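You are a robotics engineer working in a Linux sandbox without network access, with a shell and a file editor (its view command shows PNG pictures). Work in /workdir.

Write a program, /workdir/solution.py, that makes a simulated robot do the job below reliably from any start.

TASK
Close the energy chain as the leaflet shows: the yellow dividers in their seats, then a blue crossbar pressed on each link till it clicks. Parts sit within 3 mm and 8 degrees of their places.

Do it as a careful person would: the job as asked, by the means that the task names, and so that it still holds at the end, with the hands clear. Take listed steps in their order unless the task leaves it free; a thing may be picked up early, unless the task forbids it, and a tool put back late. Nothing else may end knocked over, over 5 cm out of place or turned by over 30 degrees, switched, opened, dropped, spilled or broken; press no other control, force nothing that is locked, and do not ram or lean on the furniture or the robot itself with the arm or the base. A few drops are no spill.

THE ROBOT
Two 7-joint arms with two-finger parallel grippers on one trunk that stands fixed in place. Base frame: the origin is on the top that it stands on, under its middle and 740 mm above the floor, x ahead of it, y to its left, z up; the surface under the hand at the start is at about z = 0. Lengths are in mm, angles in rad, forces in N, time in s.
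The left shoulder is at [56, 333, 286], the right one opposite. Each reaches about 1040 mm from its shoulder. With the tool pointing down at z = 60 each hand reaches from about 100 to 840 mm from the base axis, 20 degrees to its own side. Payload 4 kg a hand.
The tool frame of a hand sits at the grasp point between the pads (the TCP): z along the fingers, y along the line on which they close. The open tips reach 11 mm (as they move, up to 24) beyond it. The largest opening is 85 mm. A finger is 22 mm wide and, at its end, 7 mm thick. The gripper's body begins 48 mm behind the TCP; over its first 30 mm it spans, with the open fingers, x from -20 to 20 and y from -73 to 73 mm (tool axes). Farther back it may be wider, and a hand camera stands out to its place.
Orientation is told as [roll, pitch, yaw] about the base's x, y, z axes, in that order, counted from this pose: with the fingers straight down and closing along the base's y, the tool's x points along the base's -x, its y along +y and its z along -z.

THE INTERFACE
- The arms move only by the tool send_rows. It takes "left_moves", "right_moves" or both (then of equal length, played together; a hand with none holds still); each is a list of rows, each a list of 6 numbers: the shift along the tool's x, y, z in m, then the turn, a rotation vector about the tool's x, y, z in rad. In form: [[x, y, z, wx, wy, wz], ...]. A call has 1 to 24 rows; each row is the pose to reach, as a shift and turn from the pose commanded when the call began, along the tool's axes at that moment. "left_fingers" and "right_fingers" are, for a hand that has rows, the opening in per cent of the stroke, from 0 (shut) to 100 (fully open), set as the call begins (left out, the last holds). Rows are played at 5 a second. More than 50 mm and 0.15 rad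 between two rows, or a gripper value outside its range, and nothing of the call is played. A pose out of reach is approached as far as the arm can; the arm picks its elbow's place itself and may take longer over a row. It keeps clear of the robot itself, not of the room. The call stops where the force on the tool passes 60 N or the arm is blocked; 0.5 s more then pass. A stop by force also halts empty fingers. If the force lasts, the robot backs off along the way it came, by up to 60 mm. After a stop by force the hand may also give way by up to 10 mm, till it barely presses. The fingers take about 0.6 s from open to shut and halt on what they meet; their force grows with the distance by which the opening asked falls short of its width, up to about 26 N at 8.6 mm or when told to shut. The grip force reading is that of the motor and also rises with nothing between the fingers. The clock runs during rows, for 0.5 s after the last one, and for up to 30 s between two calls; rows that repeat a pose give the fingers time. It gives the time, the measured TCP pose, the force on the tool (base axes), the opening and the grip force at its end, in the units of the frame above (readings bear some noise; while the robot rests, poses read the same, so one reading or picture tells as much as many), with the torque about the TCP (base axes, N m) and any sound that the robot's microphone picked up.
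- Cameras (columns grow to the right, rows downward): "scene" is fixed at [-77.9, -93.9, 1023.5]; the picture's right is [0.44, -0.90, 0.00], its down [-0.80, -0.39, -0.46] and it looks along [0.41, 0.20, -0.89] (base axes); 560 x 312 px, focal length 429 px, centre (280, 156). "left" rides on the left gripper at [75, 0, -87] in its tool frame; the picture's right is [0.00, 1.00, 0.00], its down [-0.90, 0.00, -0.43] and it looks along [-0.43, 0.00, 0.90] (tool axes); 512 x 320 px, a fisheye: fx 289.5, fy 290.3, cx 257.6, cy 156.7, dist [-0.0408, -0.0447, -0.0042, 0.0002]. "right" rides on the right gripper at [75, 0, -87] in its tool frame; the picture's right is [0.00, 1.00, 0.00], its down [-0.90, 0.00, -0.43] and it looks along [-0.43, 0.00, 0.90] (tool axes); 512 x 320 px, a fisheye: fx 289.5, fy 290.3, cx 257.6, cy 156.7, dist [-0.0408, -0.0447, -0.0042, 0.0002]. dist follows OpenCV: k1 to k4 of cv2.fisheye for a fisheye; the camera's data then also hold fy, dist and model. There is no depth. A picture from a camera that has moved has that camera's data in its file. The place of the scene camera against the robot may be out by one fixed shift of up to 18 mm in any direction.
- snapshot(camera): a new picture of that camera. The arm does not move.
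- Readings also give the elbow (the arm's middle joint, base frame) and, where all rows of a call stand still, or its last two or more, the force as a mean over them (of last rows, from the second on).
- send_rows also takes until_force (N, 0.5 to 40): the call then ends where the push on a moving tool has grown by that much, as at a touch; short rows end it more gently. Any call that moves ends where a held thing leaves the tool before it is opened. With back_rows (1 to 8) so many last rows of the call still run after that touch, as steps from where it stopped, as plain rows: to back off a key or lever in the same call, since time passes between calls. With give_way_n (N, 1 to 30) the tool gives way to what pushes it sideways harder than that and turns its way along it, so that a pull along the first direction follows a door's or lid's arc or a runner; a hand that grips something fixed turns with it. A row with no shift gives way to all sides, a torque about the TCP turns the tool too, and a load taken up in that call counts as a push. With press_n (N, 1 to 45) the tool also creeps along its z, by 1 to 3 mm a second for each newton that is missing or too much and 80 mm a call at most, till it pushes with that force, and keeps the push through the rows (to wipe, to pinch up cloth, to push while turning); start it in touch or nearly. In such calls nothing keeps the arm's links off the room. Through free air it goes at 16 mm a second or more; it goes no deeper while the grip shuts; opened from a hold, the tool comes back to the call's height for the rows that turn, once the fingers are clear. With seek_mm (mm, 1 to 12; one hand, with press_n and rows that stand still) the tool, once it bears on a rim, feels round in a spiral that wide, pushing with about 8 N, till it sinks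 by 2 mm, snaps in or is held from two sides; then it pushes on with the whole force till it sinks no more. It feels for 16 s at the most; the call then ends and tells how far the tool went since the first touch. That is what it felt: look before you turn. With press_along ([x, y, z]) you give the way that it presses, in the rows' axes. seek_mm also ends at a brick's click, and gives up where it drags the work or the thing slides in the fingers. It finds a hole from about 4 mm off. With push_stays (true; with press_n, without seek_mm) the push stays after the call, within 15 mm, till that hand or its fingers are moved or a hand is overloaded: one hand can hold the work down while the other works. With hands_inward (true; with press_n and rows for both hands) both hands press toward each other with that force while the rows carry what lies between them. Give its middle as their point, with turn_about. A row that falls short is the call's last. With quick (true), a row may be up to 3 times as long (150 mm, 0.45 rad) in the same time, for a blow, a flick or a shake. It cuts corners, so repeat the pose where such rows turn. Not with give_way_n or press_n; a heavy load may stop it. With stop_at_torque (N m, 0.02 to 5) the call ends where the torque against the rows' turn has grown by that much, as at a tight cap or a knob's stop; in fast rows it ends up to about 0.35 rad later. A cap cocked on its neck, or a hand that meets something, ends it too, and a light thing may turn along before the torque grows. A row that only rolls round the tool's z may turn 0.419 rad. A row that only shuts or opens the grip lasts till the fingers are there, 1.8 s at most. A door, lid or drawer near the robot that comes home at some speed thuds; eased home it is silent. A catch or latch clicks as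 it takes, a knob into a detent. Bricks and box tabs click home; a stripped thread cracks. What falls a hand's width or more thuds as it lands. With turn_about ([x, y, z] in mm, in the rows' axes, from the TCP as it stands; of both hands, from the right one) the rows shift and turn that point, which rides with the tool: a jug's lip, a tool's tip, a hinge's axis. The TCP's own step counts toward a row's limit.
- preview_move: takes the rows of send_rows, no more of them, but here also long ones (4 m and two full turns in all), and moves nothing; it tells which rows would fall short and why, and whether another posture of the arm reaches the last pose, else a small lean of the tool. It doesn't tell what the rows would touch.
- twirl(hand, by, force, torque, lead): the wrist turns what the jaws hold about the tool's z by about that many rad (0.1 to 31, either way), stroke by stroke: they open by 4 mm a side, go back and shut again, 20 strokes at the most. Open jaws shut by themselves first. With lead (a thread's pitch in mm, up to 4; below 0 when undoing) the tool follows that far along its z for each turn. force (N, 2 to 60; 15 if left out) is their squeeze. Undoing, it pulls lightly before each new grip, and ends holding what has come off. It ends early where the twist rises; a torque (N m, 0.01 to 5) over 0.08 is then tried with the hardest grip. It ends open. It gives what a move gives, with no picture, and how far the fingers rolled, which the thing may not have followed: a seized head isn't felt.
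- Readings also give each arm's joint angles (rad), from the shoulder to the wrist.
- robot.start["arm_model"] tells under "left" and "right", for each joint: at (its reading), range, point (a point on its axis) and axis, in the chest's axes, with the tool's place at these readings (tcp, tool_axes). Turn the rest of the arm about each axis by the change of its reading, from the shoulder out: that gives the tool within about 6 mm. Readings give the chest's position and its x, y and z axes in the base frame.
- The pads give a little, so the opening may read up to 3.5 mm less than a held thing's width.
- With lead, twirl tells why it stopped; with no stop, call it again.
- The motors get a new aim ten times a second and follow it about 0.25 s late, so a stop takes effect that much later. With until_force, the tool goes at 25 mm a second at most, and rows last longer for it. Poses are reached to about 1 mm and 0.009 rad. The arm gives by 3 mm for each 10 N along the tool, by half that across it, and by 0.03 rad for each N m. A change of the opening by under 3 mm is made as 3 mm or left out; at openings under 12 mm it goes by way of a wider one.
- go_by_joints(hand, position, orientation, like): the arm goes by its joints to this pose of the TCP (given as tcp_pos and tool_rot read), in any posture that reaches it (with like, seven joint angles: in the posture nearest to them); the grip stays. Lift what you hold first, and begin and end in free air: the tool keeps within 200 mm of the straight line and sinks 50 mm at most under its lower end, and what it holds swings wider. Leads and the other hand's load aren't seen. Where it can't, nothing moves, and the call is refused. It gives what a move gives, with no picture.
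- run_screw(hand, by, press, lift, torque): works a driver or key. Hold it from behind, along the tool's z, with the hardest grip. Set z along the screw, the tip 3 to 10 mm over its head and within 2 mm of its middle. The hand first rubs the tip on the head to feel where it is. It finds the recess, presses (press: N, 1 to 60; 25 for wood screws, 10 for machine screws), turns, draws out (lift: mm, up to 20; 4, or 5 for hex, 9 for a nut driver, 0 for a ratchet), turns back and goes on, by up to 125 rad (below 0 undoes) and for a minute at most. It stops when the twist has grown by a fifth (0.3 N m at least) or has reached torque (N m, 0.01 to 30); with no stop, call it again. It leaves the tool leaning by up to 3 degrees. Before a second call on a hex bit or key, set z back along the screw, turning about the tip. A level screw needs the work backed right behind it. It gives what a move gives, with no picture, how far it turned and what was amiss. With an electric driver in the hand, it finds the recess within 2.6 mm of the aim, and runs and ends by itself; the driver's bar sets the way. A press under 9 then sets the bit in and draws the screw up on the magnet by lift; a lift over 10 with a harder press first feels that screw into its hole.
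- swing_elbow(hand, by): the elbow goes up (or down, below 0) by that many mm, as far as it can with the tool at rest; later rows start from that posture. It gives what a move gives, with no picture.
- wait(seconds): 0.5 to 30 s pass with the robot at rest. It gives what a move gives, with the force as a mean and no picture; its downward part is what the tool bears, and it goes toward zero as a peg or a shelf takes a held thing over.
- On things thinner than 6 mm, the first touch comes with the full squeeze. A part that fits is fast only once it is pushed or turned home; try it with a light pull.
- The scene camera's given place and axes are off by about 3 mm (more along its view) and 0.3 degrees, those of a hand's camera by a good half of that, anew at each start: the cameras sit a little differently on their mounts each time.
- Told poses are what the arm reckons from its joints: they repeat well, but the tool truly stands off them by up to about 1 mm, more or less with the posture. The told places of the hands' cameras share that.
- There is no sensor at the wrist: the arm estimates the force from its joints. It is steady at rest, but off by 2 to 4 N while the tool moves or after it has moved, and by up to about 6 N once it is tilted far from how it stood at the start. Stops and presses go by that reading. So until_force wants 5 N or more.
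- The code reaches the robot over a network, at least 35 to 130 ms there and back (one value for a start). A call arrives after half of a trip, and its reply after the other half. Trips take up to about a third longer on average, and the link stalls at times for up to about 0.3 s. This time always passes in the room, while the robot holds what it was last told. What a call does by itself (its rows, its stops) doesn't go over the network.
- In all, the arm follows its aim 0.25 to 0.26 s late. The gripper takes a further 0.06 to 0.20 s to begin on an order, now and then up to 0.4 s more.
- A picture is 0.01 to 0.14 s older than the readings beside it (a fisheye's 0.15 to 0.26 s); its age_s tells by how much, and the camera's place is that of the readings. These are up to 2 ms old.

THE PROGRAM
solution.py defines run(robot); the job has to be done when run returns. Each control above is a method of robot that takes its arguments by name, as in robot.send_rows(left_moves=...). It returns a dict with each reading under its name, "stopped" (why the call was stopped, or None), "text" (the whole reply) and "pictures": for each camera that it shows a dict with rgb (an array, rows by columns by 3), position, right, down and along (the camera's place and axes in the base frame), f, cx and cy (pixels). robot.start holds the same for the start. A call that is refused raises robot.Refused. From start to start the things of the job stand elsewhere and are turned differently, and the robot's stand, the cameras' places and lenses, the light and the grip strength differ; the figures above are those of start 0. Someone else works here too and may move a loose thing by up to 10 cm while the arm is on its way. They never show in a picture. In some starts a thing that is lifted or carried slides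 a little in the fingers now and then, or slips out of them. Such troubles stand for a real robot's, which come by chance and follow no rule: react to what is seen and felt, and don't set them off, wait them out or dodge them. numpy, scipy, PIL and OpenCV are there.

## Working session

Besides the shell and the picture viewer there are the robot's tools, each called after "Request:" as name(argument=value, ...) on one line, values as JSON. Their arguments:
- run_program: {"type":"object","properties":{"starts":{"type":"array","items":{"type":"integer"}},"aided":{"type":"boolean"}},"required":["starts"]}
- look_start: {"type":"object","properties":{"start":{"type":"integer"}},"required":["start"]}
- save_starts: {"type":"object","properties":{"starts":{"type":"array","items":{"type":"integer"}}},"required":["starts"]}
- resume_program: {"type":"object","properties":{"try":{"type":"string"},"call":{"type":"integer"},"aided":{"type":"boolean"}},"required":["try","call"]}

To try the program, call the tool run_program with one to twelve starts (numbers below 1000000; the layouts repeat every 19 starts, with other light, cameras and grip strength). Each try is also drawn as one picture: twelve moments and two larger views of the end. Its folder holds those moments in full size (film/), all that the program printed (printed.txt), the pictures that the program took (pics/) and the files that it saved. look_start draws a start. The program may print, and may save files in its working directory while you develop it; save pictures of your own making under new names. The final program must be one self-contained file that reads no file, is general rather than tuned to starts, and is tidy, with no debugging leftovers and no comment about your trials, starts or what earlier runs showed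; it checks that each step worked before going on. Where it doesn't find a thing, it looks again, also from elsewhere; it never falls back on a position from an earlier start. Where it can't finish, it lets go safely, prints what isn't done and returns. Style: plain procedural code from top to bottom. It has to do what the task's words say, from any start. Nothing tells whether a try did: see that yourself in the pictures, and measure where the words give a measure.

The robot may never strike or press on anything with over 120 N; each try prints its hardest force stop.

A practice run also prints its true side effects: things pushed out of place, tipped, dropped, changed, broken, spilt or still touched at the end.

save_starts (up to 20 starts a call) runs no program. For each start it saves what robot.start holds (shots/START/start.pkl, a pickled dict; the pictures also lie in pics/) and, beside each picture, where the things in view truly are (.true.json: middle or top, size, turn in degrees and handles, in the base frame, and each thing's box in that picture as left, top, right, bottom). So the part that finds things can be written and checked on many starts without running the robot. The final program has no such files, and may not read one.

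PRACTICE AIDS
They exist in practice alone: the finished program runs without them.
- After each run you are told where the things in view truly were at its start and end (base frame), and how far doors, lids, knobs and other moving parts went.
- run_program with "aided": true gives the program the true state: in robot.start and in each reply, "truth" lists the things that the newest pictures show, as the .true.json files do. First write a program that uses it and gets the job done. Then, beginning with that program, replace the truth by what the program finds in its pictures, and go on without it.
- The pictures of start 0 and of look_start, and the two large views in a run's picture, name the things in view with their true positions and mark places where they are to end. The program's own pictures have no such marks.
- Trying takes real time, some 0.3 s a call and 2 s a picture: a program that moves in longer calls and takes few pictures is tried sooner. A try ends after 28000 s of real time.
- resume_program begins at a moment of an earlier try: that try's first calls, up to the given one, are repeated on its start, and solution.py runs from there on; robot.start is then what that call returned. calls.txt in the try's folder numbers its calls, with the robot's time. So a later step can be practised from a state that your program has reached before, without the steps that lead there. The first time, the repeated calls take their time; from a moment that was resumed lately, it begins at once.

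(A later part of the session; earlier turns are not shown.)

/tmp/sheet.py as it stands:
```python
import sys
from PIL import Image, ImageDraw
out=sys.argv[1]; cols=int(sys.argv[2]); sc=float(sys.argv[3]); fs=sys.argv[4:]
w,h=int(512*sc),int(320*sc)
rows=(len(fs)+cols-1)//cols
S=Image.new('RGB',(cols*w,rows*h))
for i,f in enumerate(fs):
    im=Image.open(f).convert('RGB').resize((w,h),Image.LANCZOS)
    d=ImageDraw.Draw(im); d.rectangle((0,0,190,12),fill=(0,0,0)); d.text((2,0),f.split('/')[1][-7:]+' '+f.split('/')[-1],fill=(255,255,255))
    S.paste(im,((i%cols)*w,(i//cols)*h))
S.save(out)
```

View /tmp/a66.png

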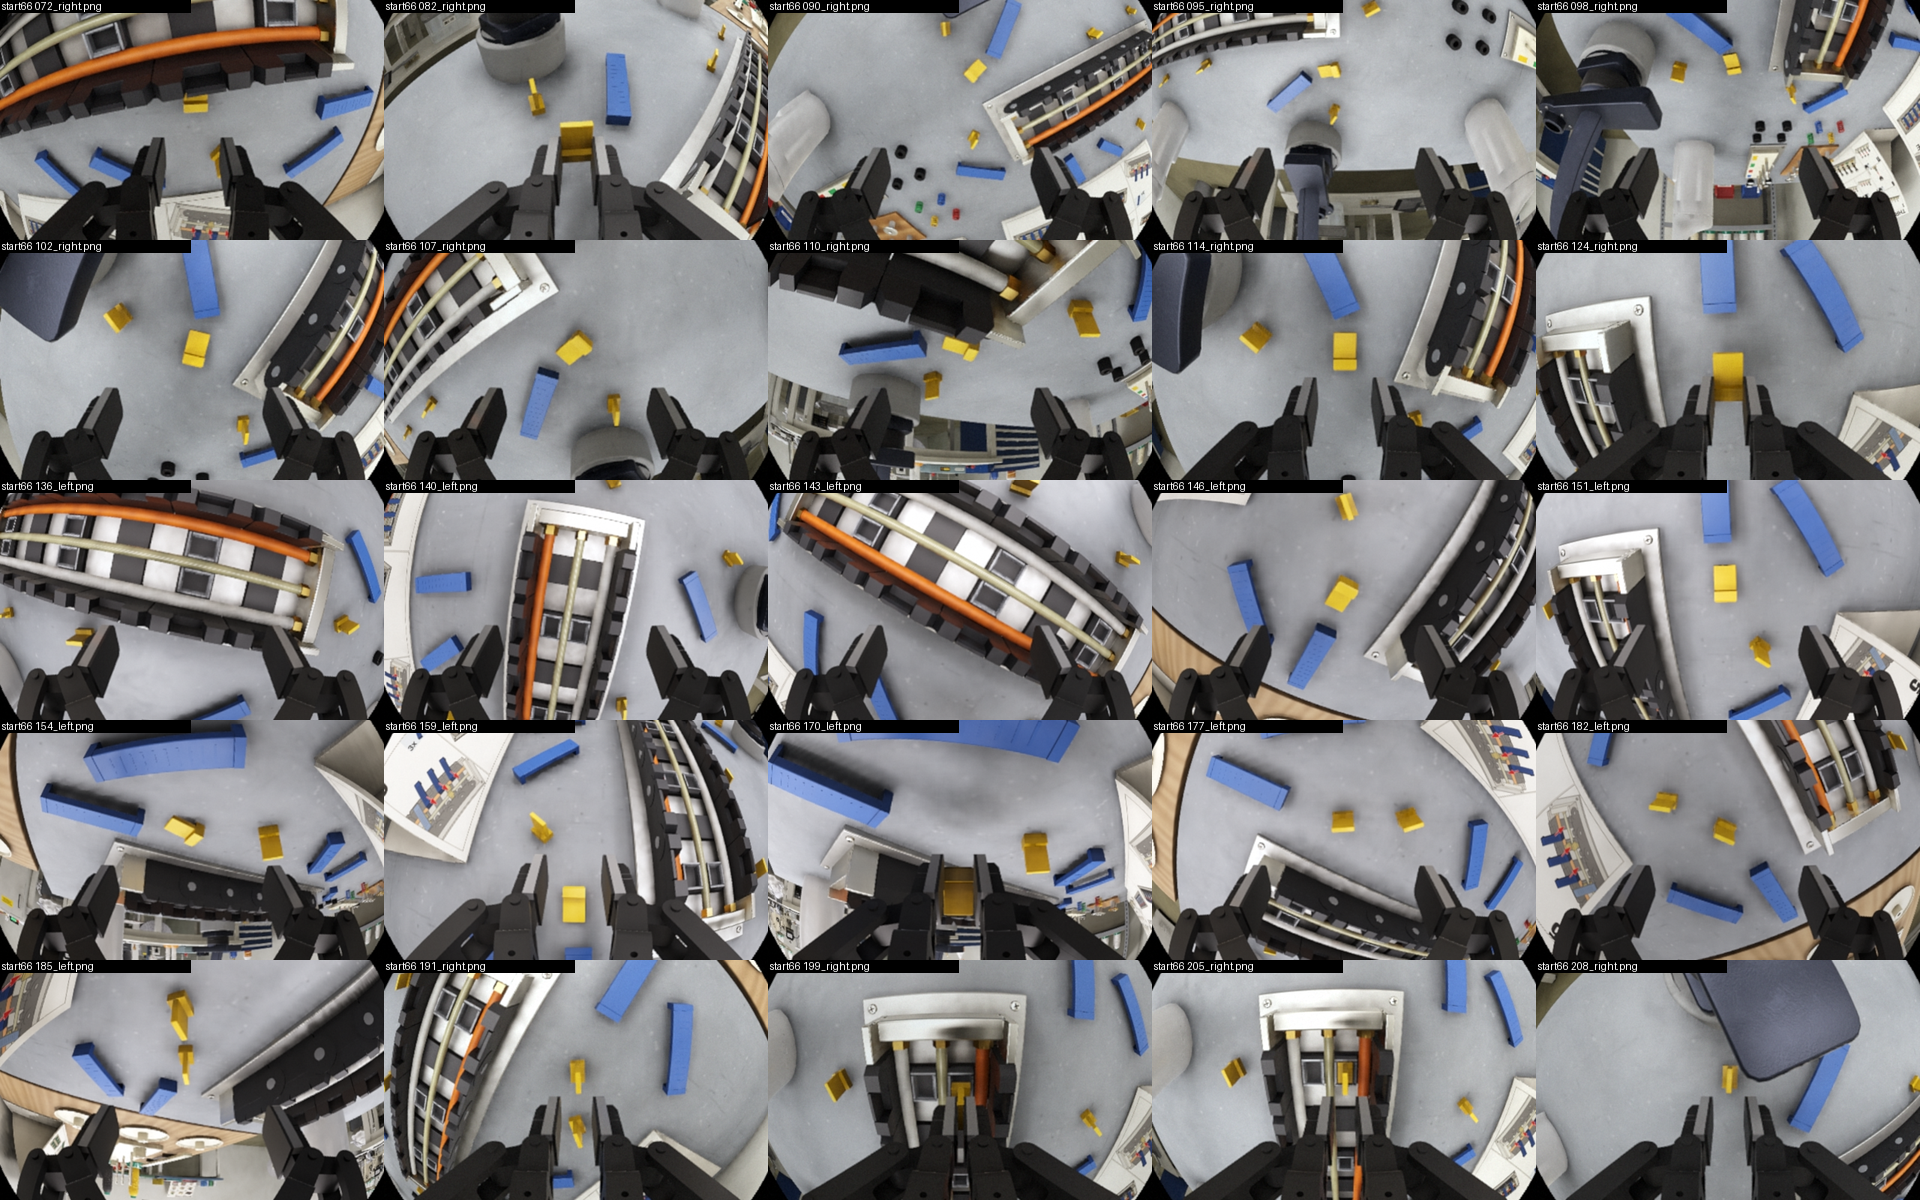

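View /tmp/b66.png

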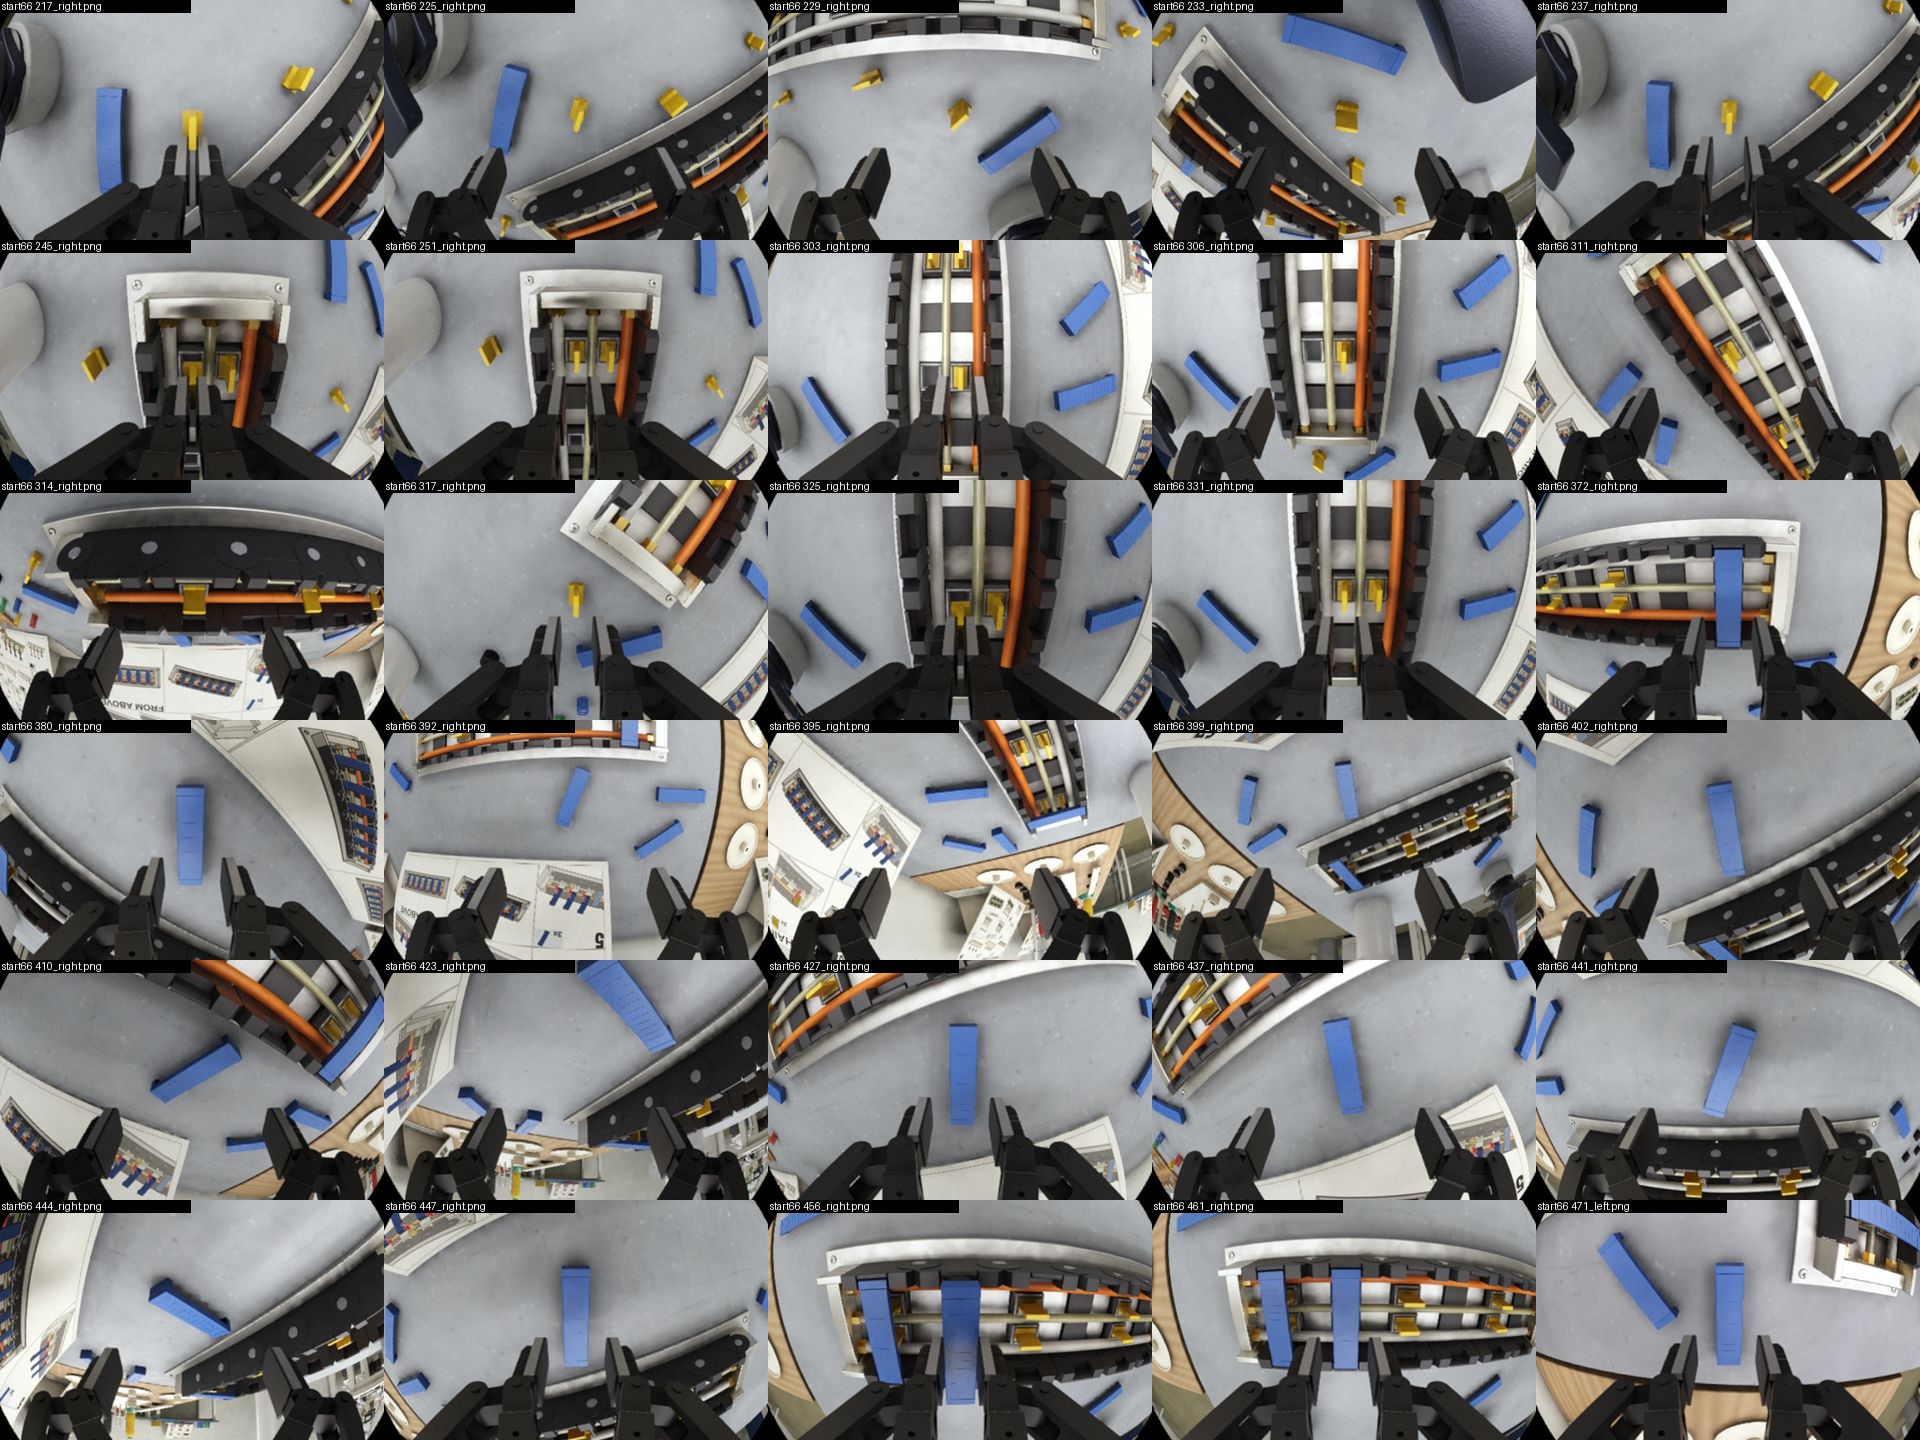

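```bash
cd /workdir; P=runs/021_start; f(){ s=$1; shift; for n in "$@"; do ls ${P}$s/pics/${n}_*.png; done; }
python3 /tmp/sheet.py /tmp/a63.png 5 0.75 $(f 63 105 118 122 127 130 135 138 143 153 161 165 170 285 289 293 296 299 308 315 344 356 360 363 366 371 374 377 387 392 400)
python3 /tmp/sheet.py /tmp/a59.png 5 0.75 $(f 59 294 306 310 314 317 321 324 329 337 342 353 356 359 364 368 378 388 393 397 401) $(f 57 288 300 304 309 312 316 319 324 333 339)
python3 /tmp/sheet.py /tmp/a56.png 5 0.75 $(f 56 078 084 093 101 105 108 114 293 297 301 304 309 318) $(f 64 118 124 127 130 135 138 142 153 227 234 238 242 246 255) $(f 58 196 201 204) 
python3 /tmp/sheet.py /tmp/a62.png 5 0.75 $(f 62 041 045 048 058 109 115 125 287 290 295 298 302 311) $(f 58 207 212 215 222) $(f 60 133 136 138 148) $(f 55 135 140) $(f 61 153 157)
```

```text
(no output)
```

View /tmp/a63.png

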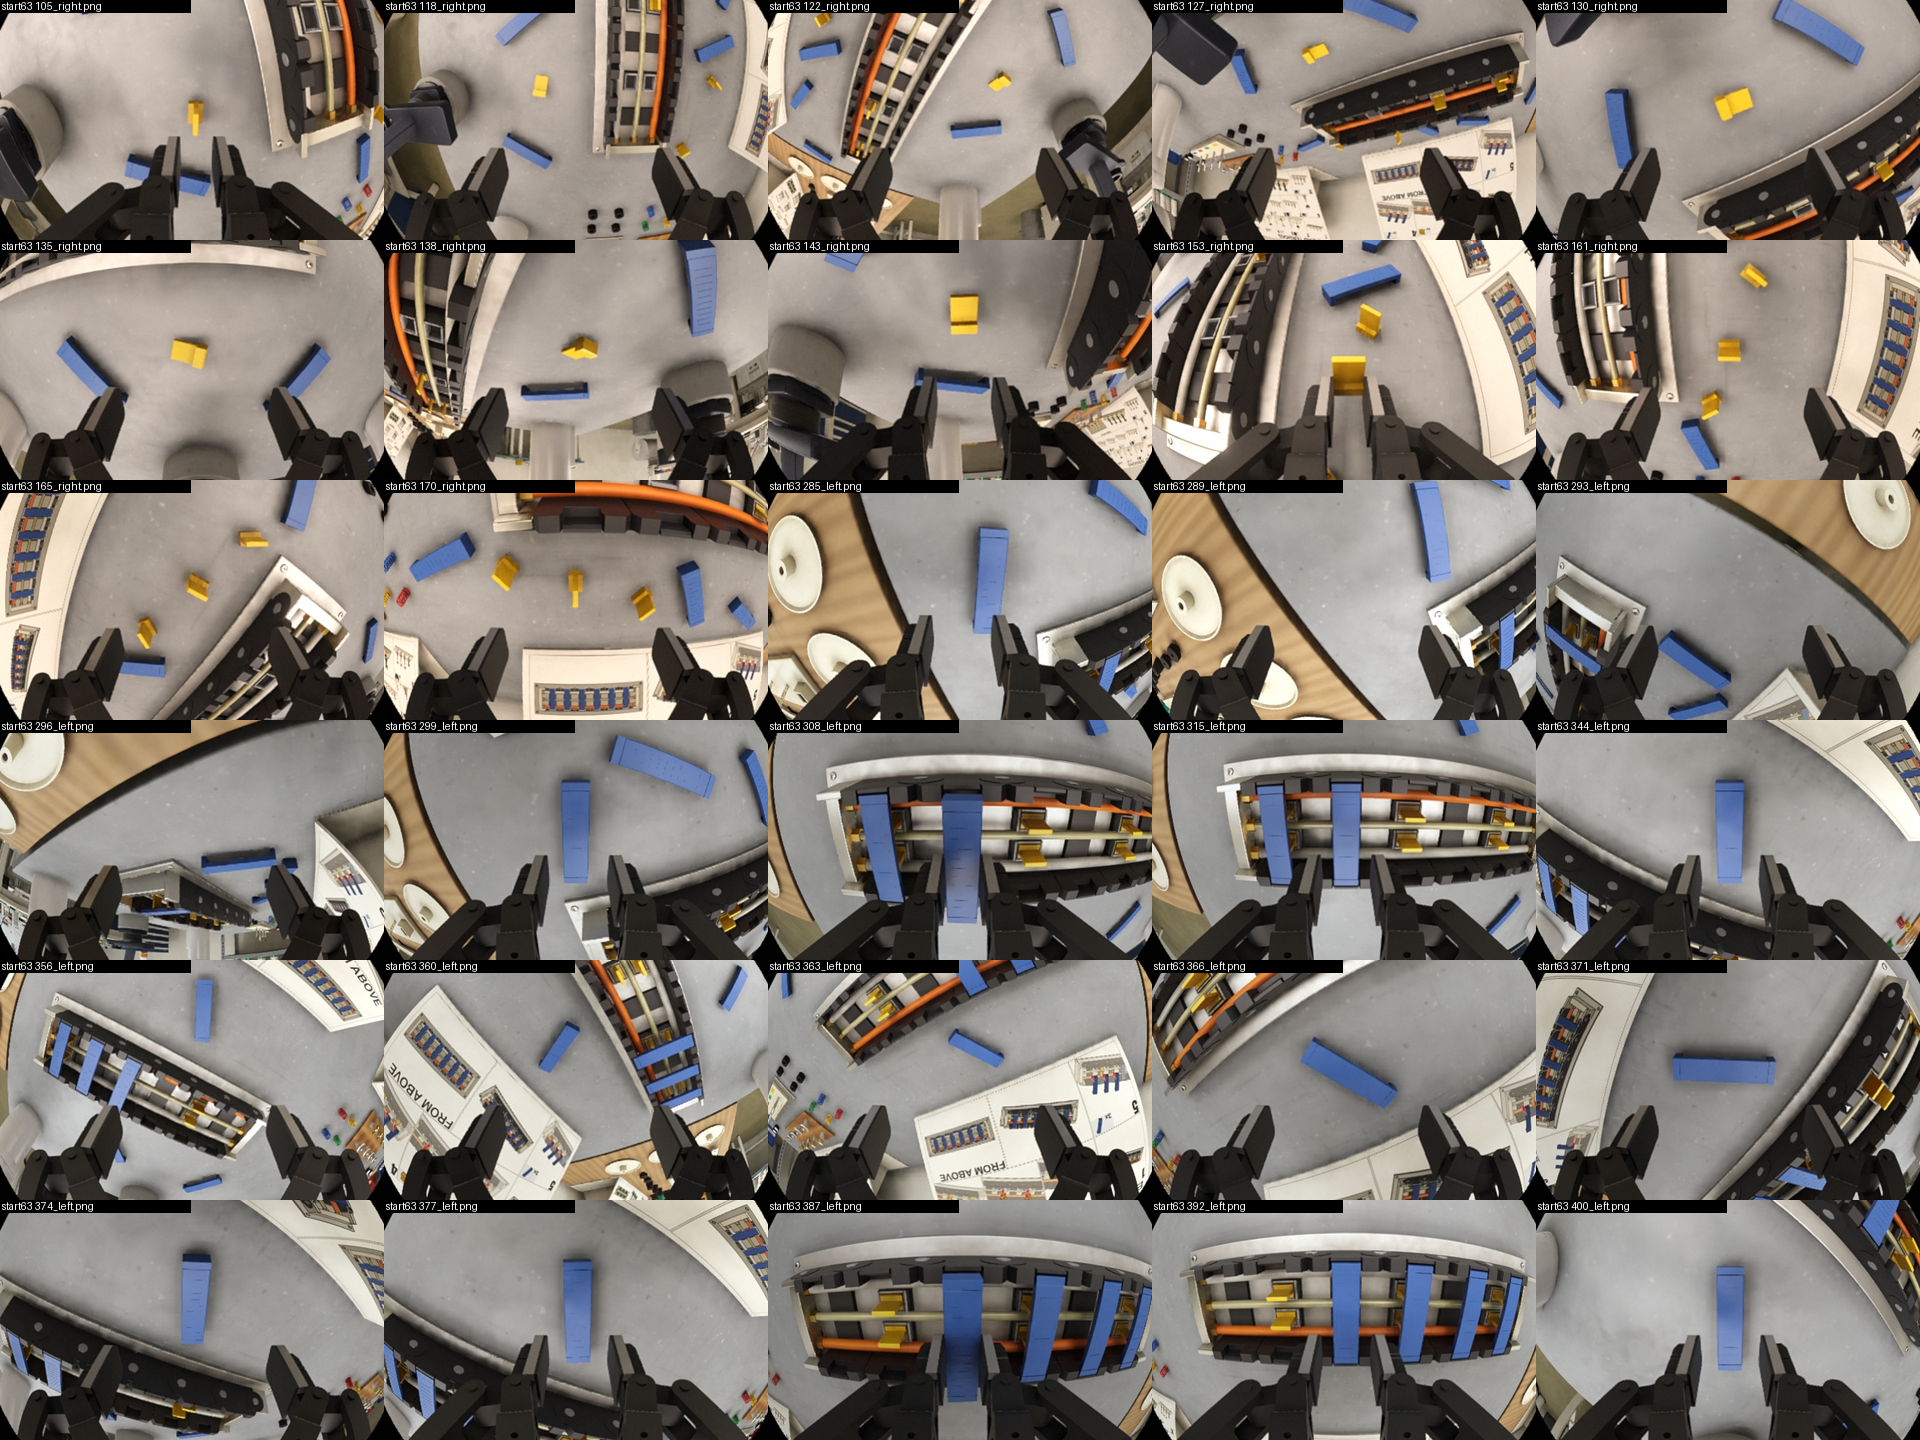

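View /tmp/a59.png

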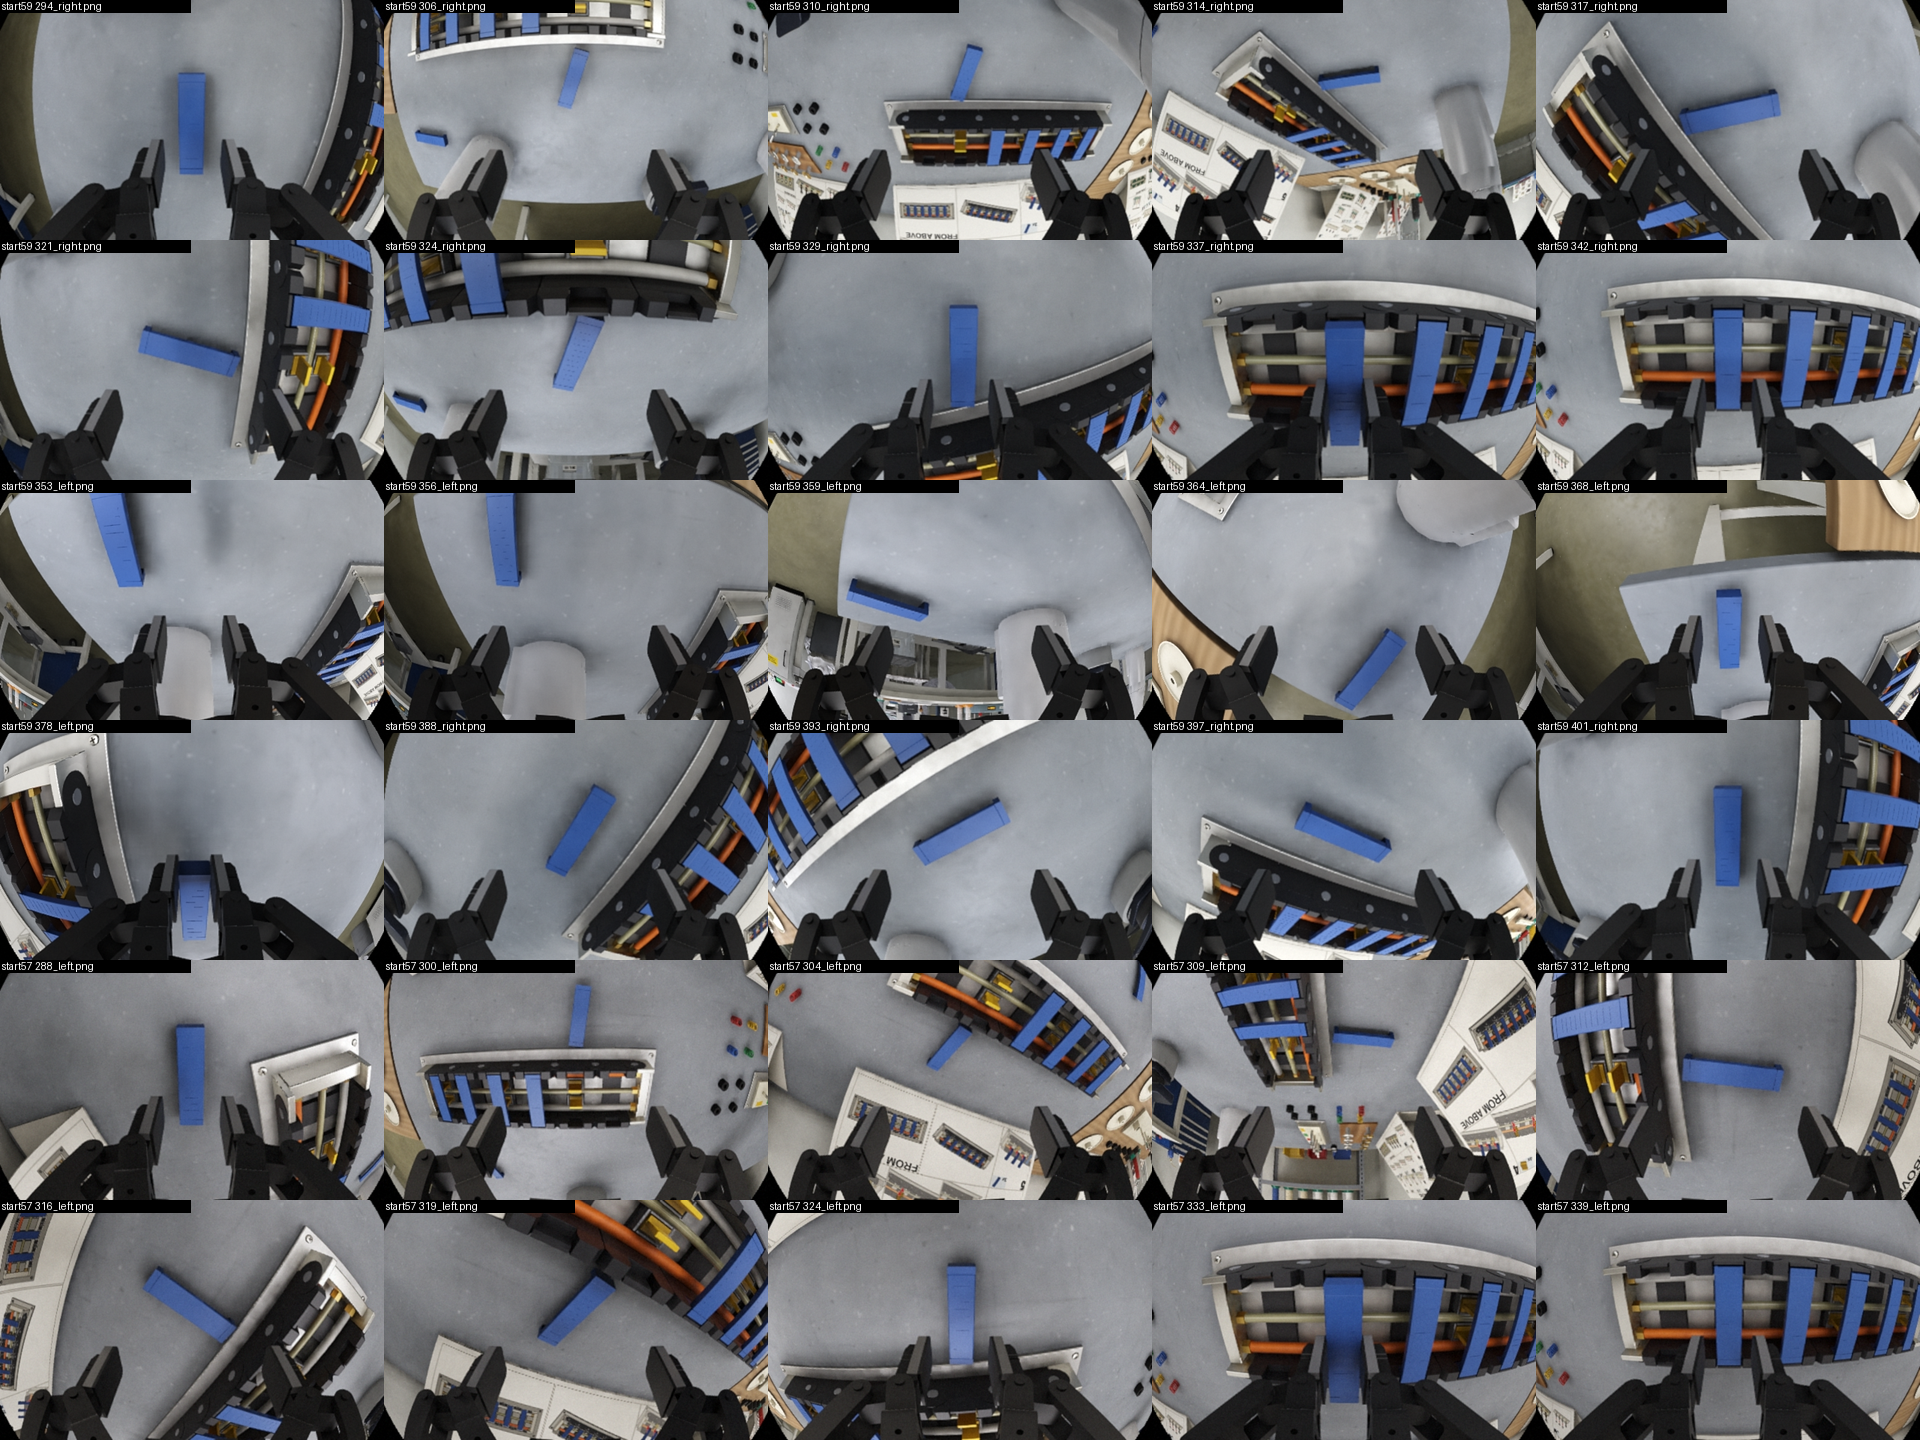

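View /tmp/a56.png

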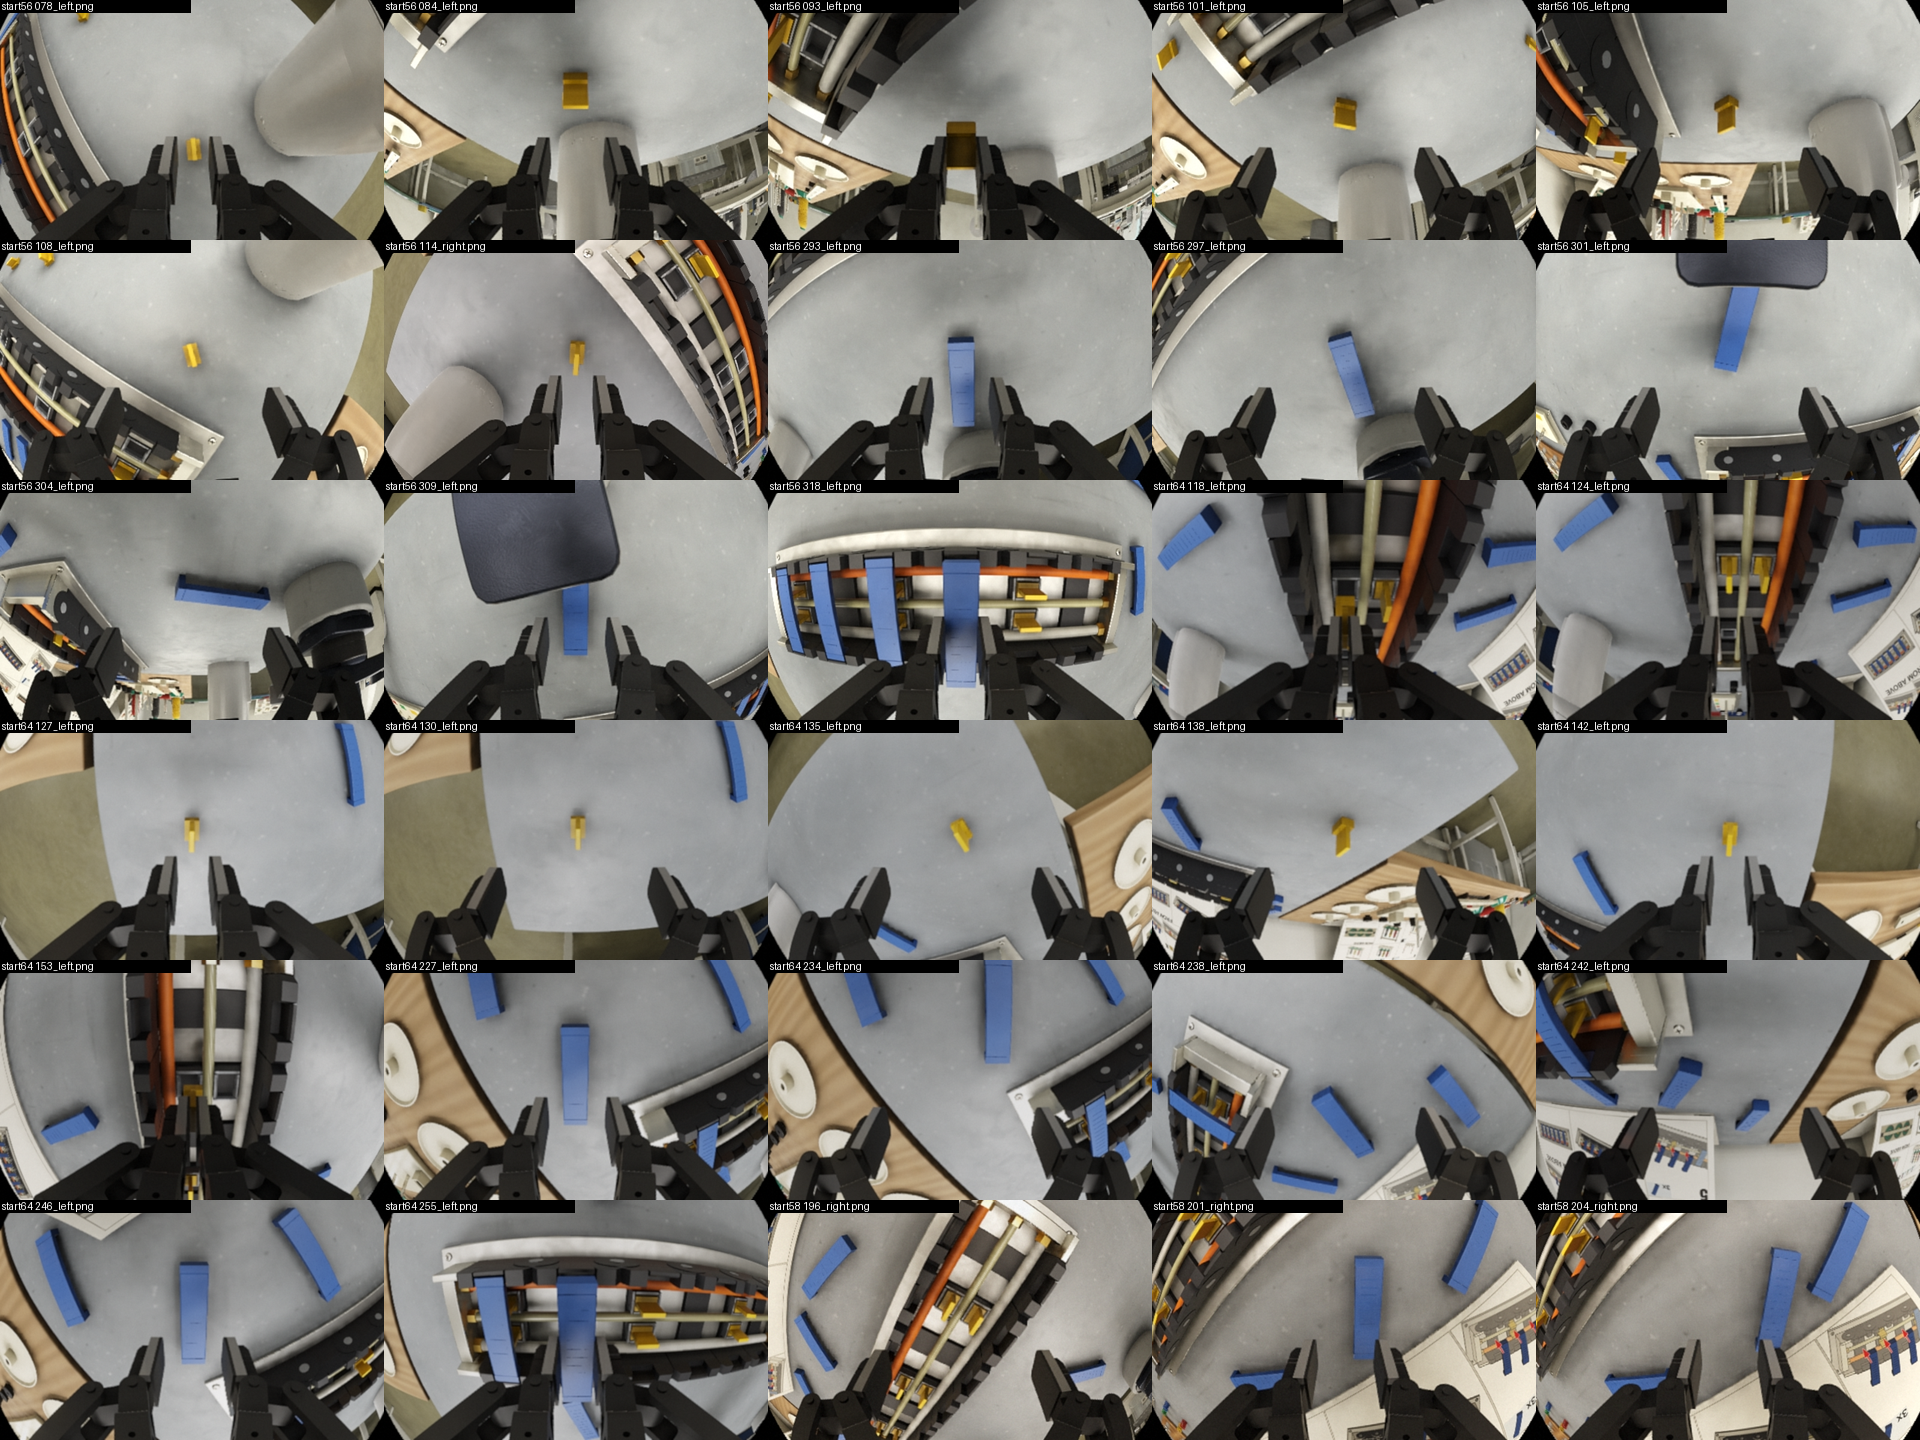

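View /tmp/a62.png

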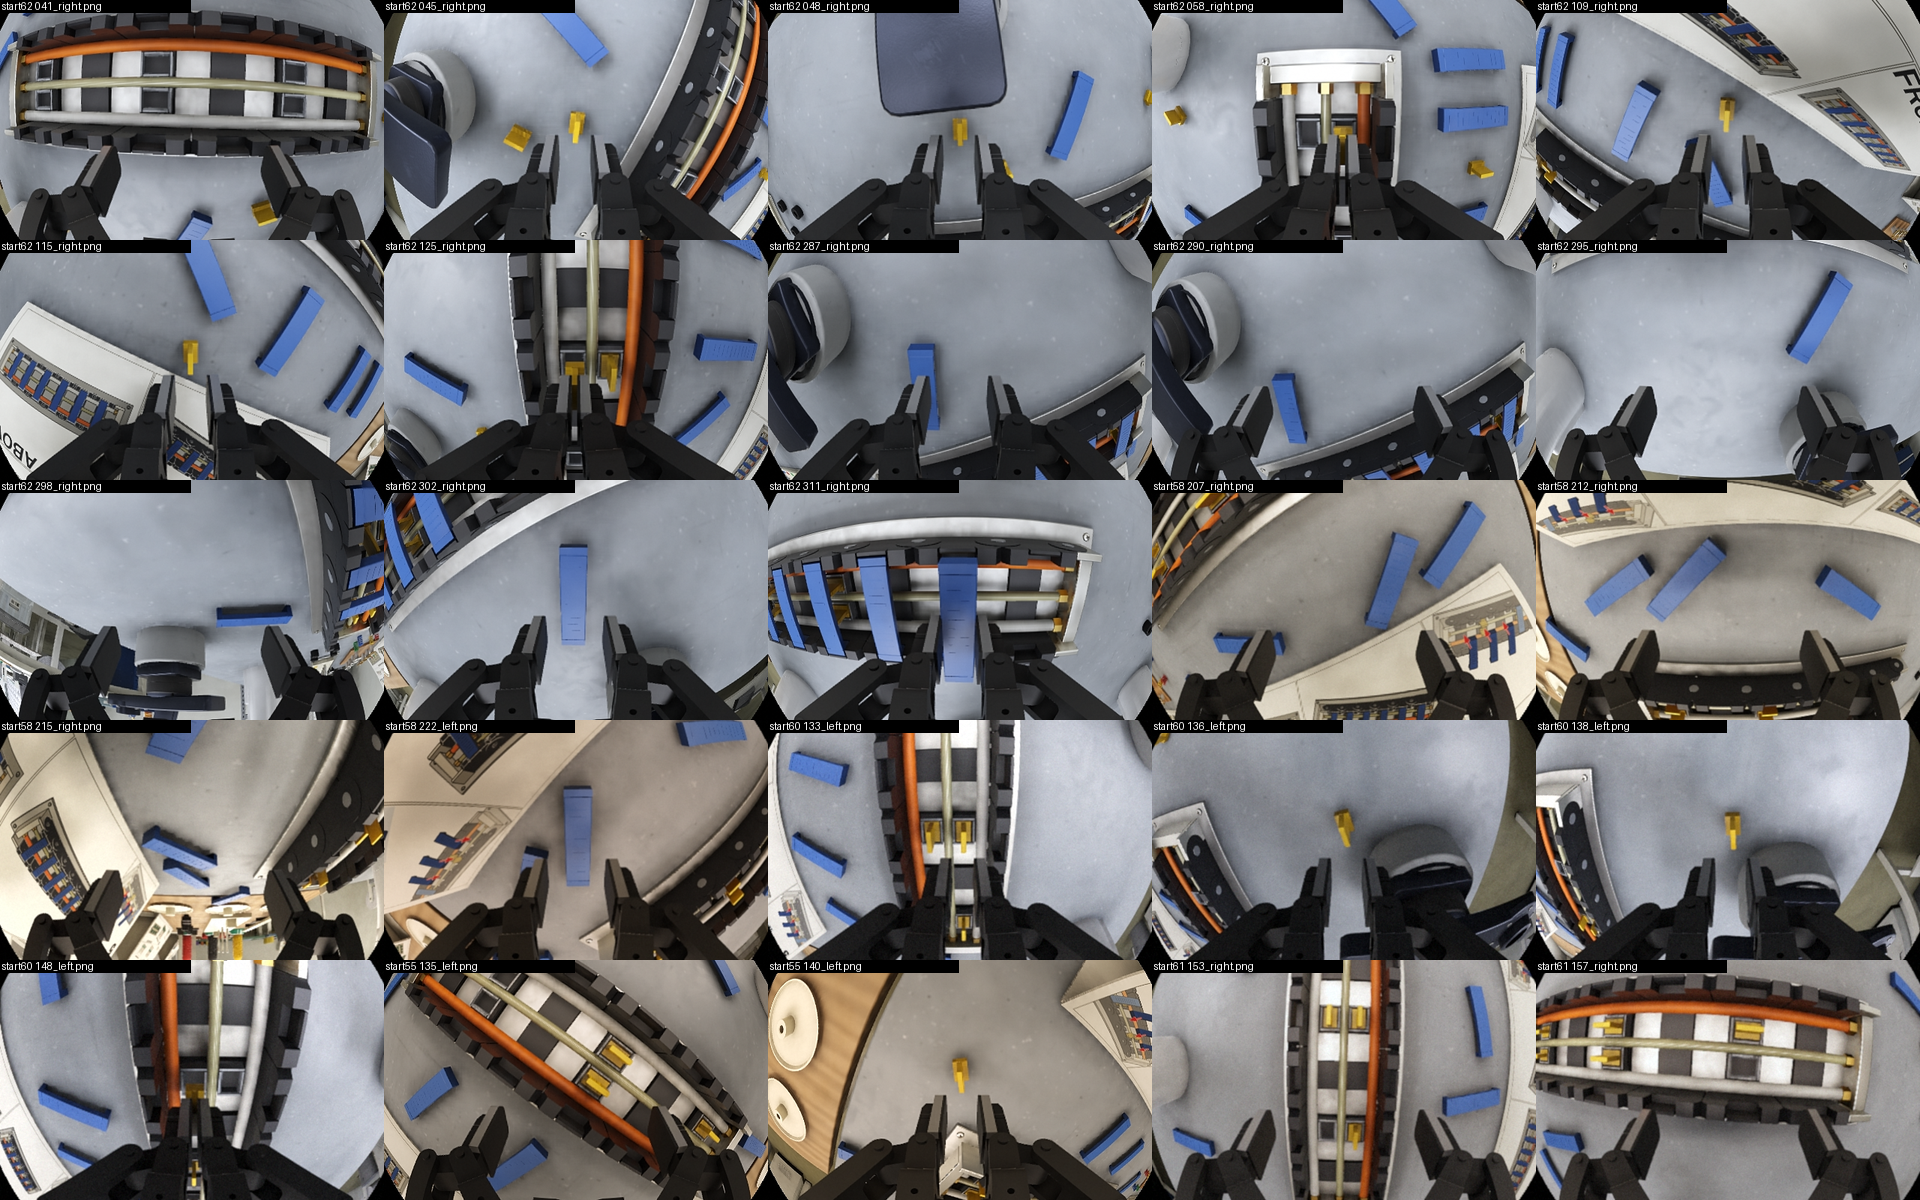

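```bash
cd /workdir; awk '$1>=226 && $1<=236' runs/021_start64/calls.txt; echo; awk '$1>=426 && $1<=438' runs/021_start66/calls.txt; echo; awk '$1>=379 && $1<=393' runs/021_start66/calls.txt; echo;  awk '$1>=199 && $1<=208' runs/021_start58/calls.txt; echo; awk '$1>=81 && $1<=91' runs/021_start66/calls.txt; for s in 55 56 57 58 59 60 61 62 63 64 65 66; do cmp solution.py runs/021_start$s/solution.py && tail -n 3 runs/021_start$s/printed.txt; done; grep -nE "open\(|pickle|np\.load|\.save|truth|imwrite" solution.py
```

```text
226 318.5 s send_rows
227 320.0 s send_rows
228 320.1 s snapshot
229 321.1 s send_rows
230 322.3 s send_rows
231 324.0 s send_rows
232 325.2 s send_rows
233 325.7 s preview_move
234 327.8 s send_rows
235 327.9 s snapshot
236 328.9 s send_rows

426 657.1 s snapshot
427 658.2 s send_rows
428 660.1 s send_rows
429 661.7 s send_rows
430 663.3 s send_rows
431 663.6 s preview_move
432 667.8 s send_rows
433 669.0 s send_rows
434 669.1 s snapshot
435 670.2 s send_rows
436 672.5 s send_rows
437 674.1 s send_rows
438 675.7 s send_rows

379 586.2 s send_rows
380 586.3 s snapshot
381 588.2 s preview_move
382 592.8 s send_rows
383 597.4 s send_rows
384 597.5 s snapshot
385 598.6 s send_rows
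386 600.4 s send_rows
387 602.0 s send_rows
388 603.1 s send_rows
389 604.7 s send_rows
390 605.7 s send_rows
391 606.0 s preview_move
392 607.8 s send_rows
393 607.9 s snapshot

199 268.1 s snapshot
200 269.2 s send_rows
201 271.5 s send_rows
202 273.0 s send_rows
203 274.6 s send_rows
204 274.7 s snapshot
205 275.7 s send_rows
206 276.9 s send_rows
207 278.6 s send_rows
208 279.8 s send_rows

81 123.2 s send_rows
82 123.3 s snapshot
83 123.5 s preview_move
84 126.4 s send_rows
85 126.5 s snapshot
86 126.7 s preview_move
87 131.4 s send_rows
88 133.0 s send_rows
89 133.2 s snapshot
90 133.4 s preview_move
91 137.4 s send_rows
Done: six dividers seated, six crossbars clicked on.
Done: six dividers seated, six crossbars clicked on.
Done: six dividers seated, six crossbars clicked on.
Done: six dividers seated, six crossbars clicked on.
Done: six dividers seated, six crossbars clicked on.
Done: six dividers seated, six crossbars clicked on.
Done: six dividers seated, six crossbars clicked on.
Done: six dividers seated, six crossbars clicked on.
Done: six dividers seated, six crossbars clicked on.
Done: six dividers seated, six crossbars clicked on.
Done: six dividers seated, six crossbars clicked on.
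Done: six dividers seated, six crossbars clicked on.
```

```bash
cd /workdir; cat > /tmp/between.py <<'E'
import sys,glob,os
s,a,b=sys.argv[1:4]
d=f'runs/021_start{s}'
calls=[l.split() for l in open(d+'/calls.txt') if l.strip()]
pics=sorted(os.path.basename(p) for p in glob.glob(d+'/pics/*.png') if not os.path.basename(p).startswith('000'))
snaps=[i for i,c in enumerate(calls) if c[-1]=='snapshot']
print(s,len(pics),len(snaps))
ia=snaps[[p[:3] for p in pics].index(a)]; ib=snaps[[p[:3] for p in pics].index(b)]
print(' | '.join(f'{c[0]} {c[1]} {c[-1]}' for c in calls[ia:ib+1]))
E
python3 /tmp/between.py 64 227 234; python3 /tmp/between.py 64 246 255; python3 /tmp/between.py 66 427 437;  python3 /tmp/between.py 66 380 392; python3 /tmp/between.py 58 201 204; python3 /tmp/between.py 66 082 090; python3 /tmp/between.py 63 344 356; python3 /tmp/between.py 63 105 118
```

```text
64 60 60
196 271.1 snapshot | 197 272.2 send_rows | 198 274.1 send_rows | 199 275.2 send_rows | 200 276.4 send_rows | 201 276.6 preview_move | 202 278.3 send_rows | 203 278.4 snapshot
64 60 60
214 299.4 snapshot | 215 300.4 send_rows | 216 302.2 send_rows | 217 303.7 send_rows | 218 305.3 send_rows | 219 305.5 preview_move | 220 307.7 send_rows | 221 308.8 send_rows | 222 308.9 snapshot
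66 100 100
384 597.5 snapshot | 385 598.6 send_rows | 386 600.4 send_rows | 387 602.0 send_rows | 388 603.1 send_rows | 389 604.7 send_rows | 390 605.7 send_rows | 391 606.0 preview_move | 392 607.8 send_rows | 393 607.9 snapshot
66 100 100
339 526.3 snapshot | 340 527.3 send_rows | 341 529.1 send_rows | 342 530.8 send_rows | 343 532.2 send_rows | 344 532.5 preview_move | 345 537.0 send_rows | 346 538.4 send_rows | 347 539.6 send_rows | 348 539.8 preview_move | 349 541.2 send_rows | 350 541.4 snapshot
58 60 60
172 224.4 snapshot | 173 224.7 preview_move | 174 226.5 send_rows | 175 226.5 snapshot
66 100 100
68 102.7 snapshot | 69 104.0 send_rows | 70 106.2 send_rows | 71 107.7 send_rows | 72 109.1 send_rows | 73 109.3 preview_move | 74 112.5 send_rows | 75 112.7 snapshot
63 78 78
304 452.8 snapshot | 305 453.9 send_rows | 306 455.7 send_rows | 307 457.4 send_rows | 308 458.8 send_rows | 309 459.2 preview_move | 310 460.4 send_rows | 311 461.9 send_rows | 312 463.1 send_rows | 313 463.5 preview_move | 314 464.9 send_rows | 315 465.1 snapshot
63 78 78
87 123.2 snapshot | 88 124.4 send_rows | 89 126.2 send_rows | 90 128.1 send_rows | 91 129.7 send_rows | 92 130.1 preview_move | 93 131.4 send_rows | 94 133.0 send_rows | 95 134.3 send_rows | 96 134.6 preview_move | 97 136.0 send_rows | 98 136.1 snapshot
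```

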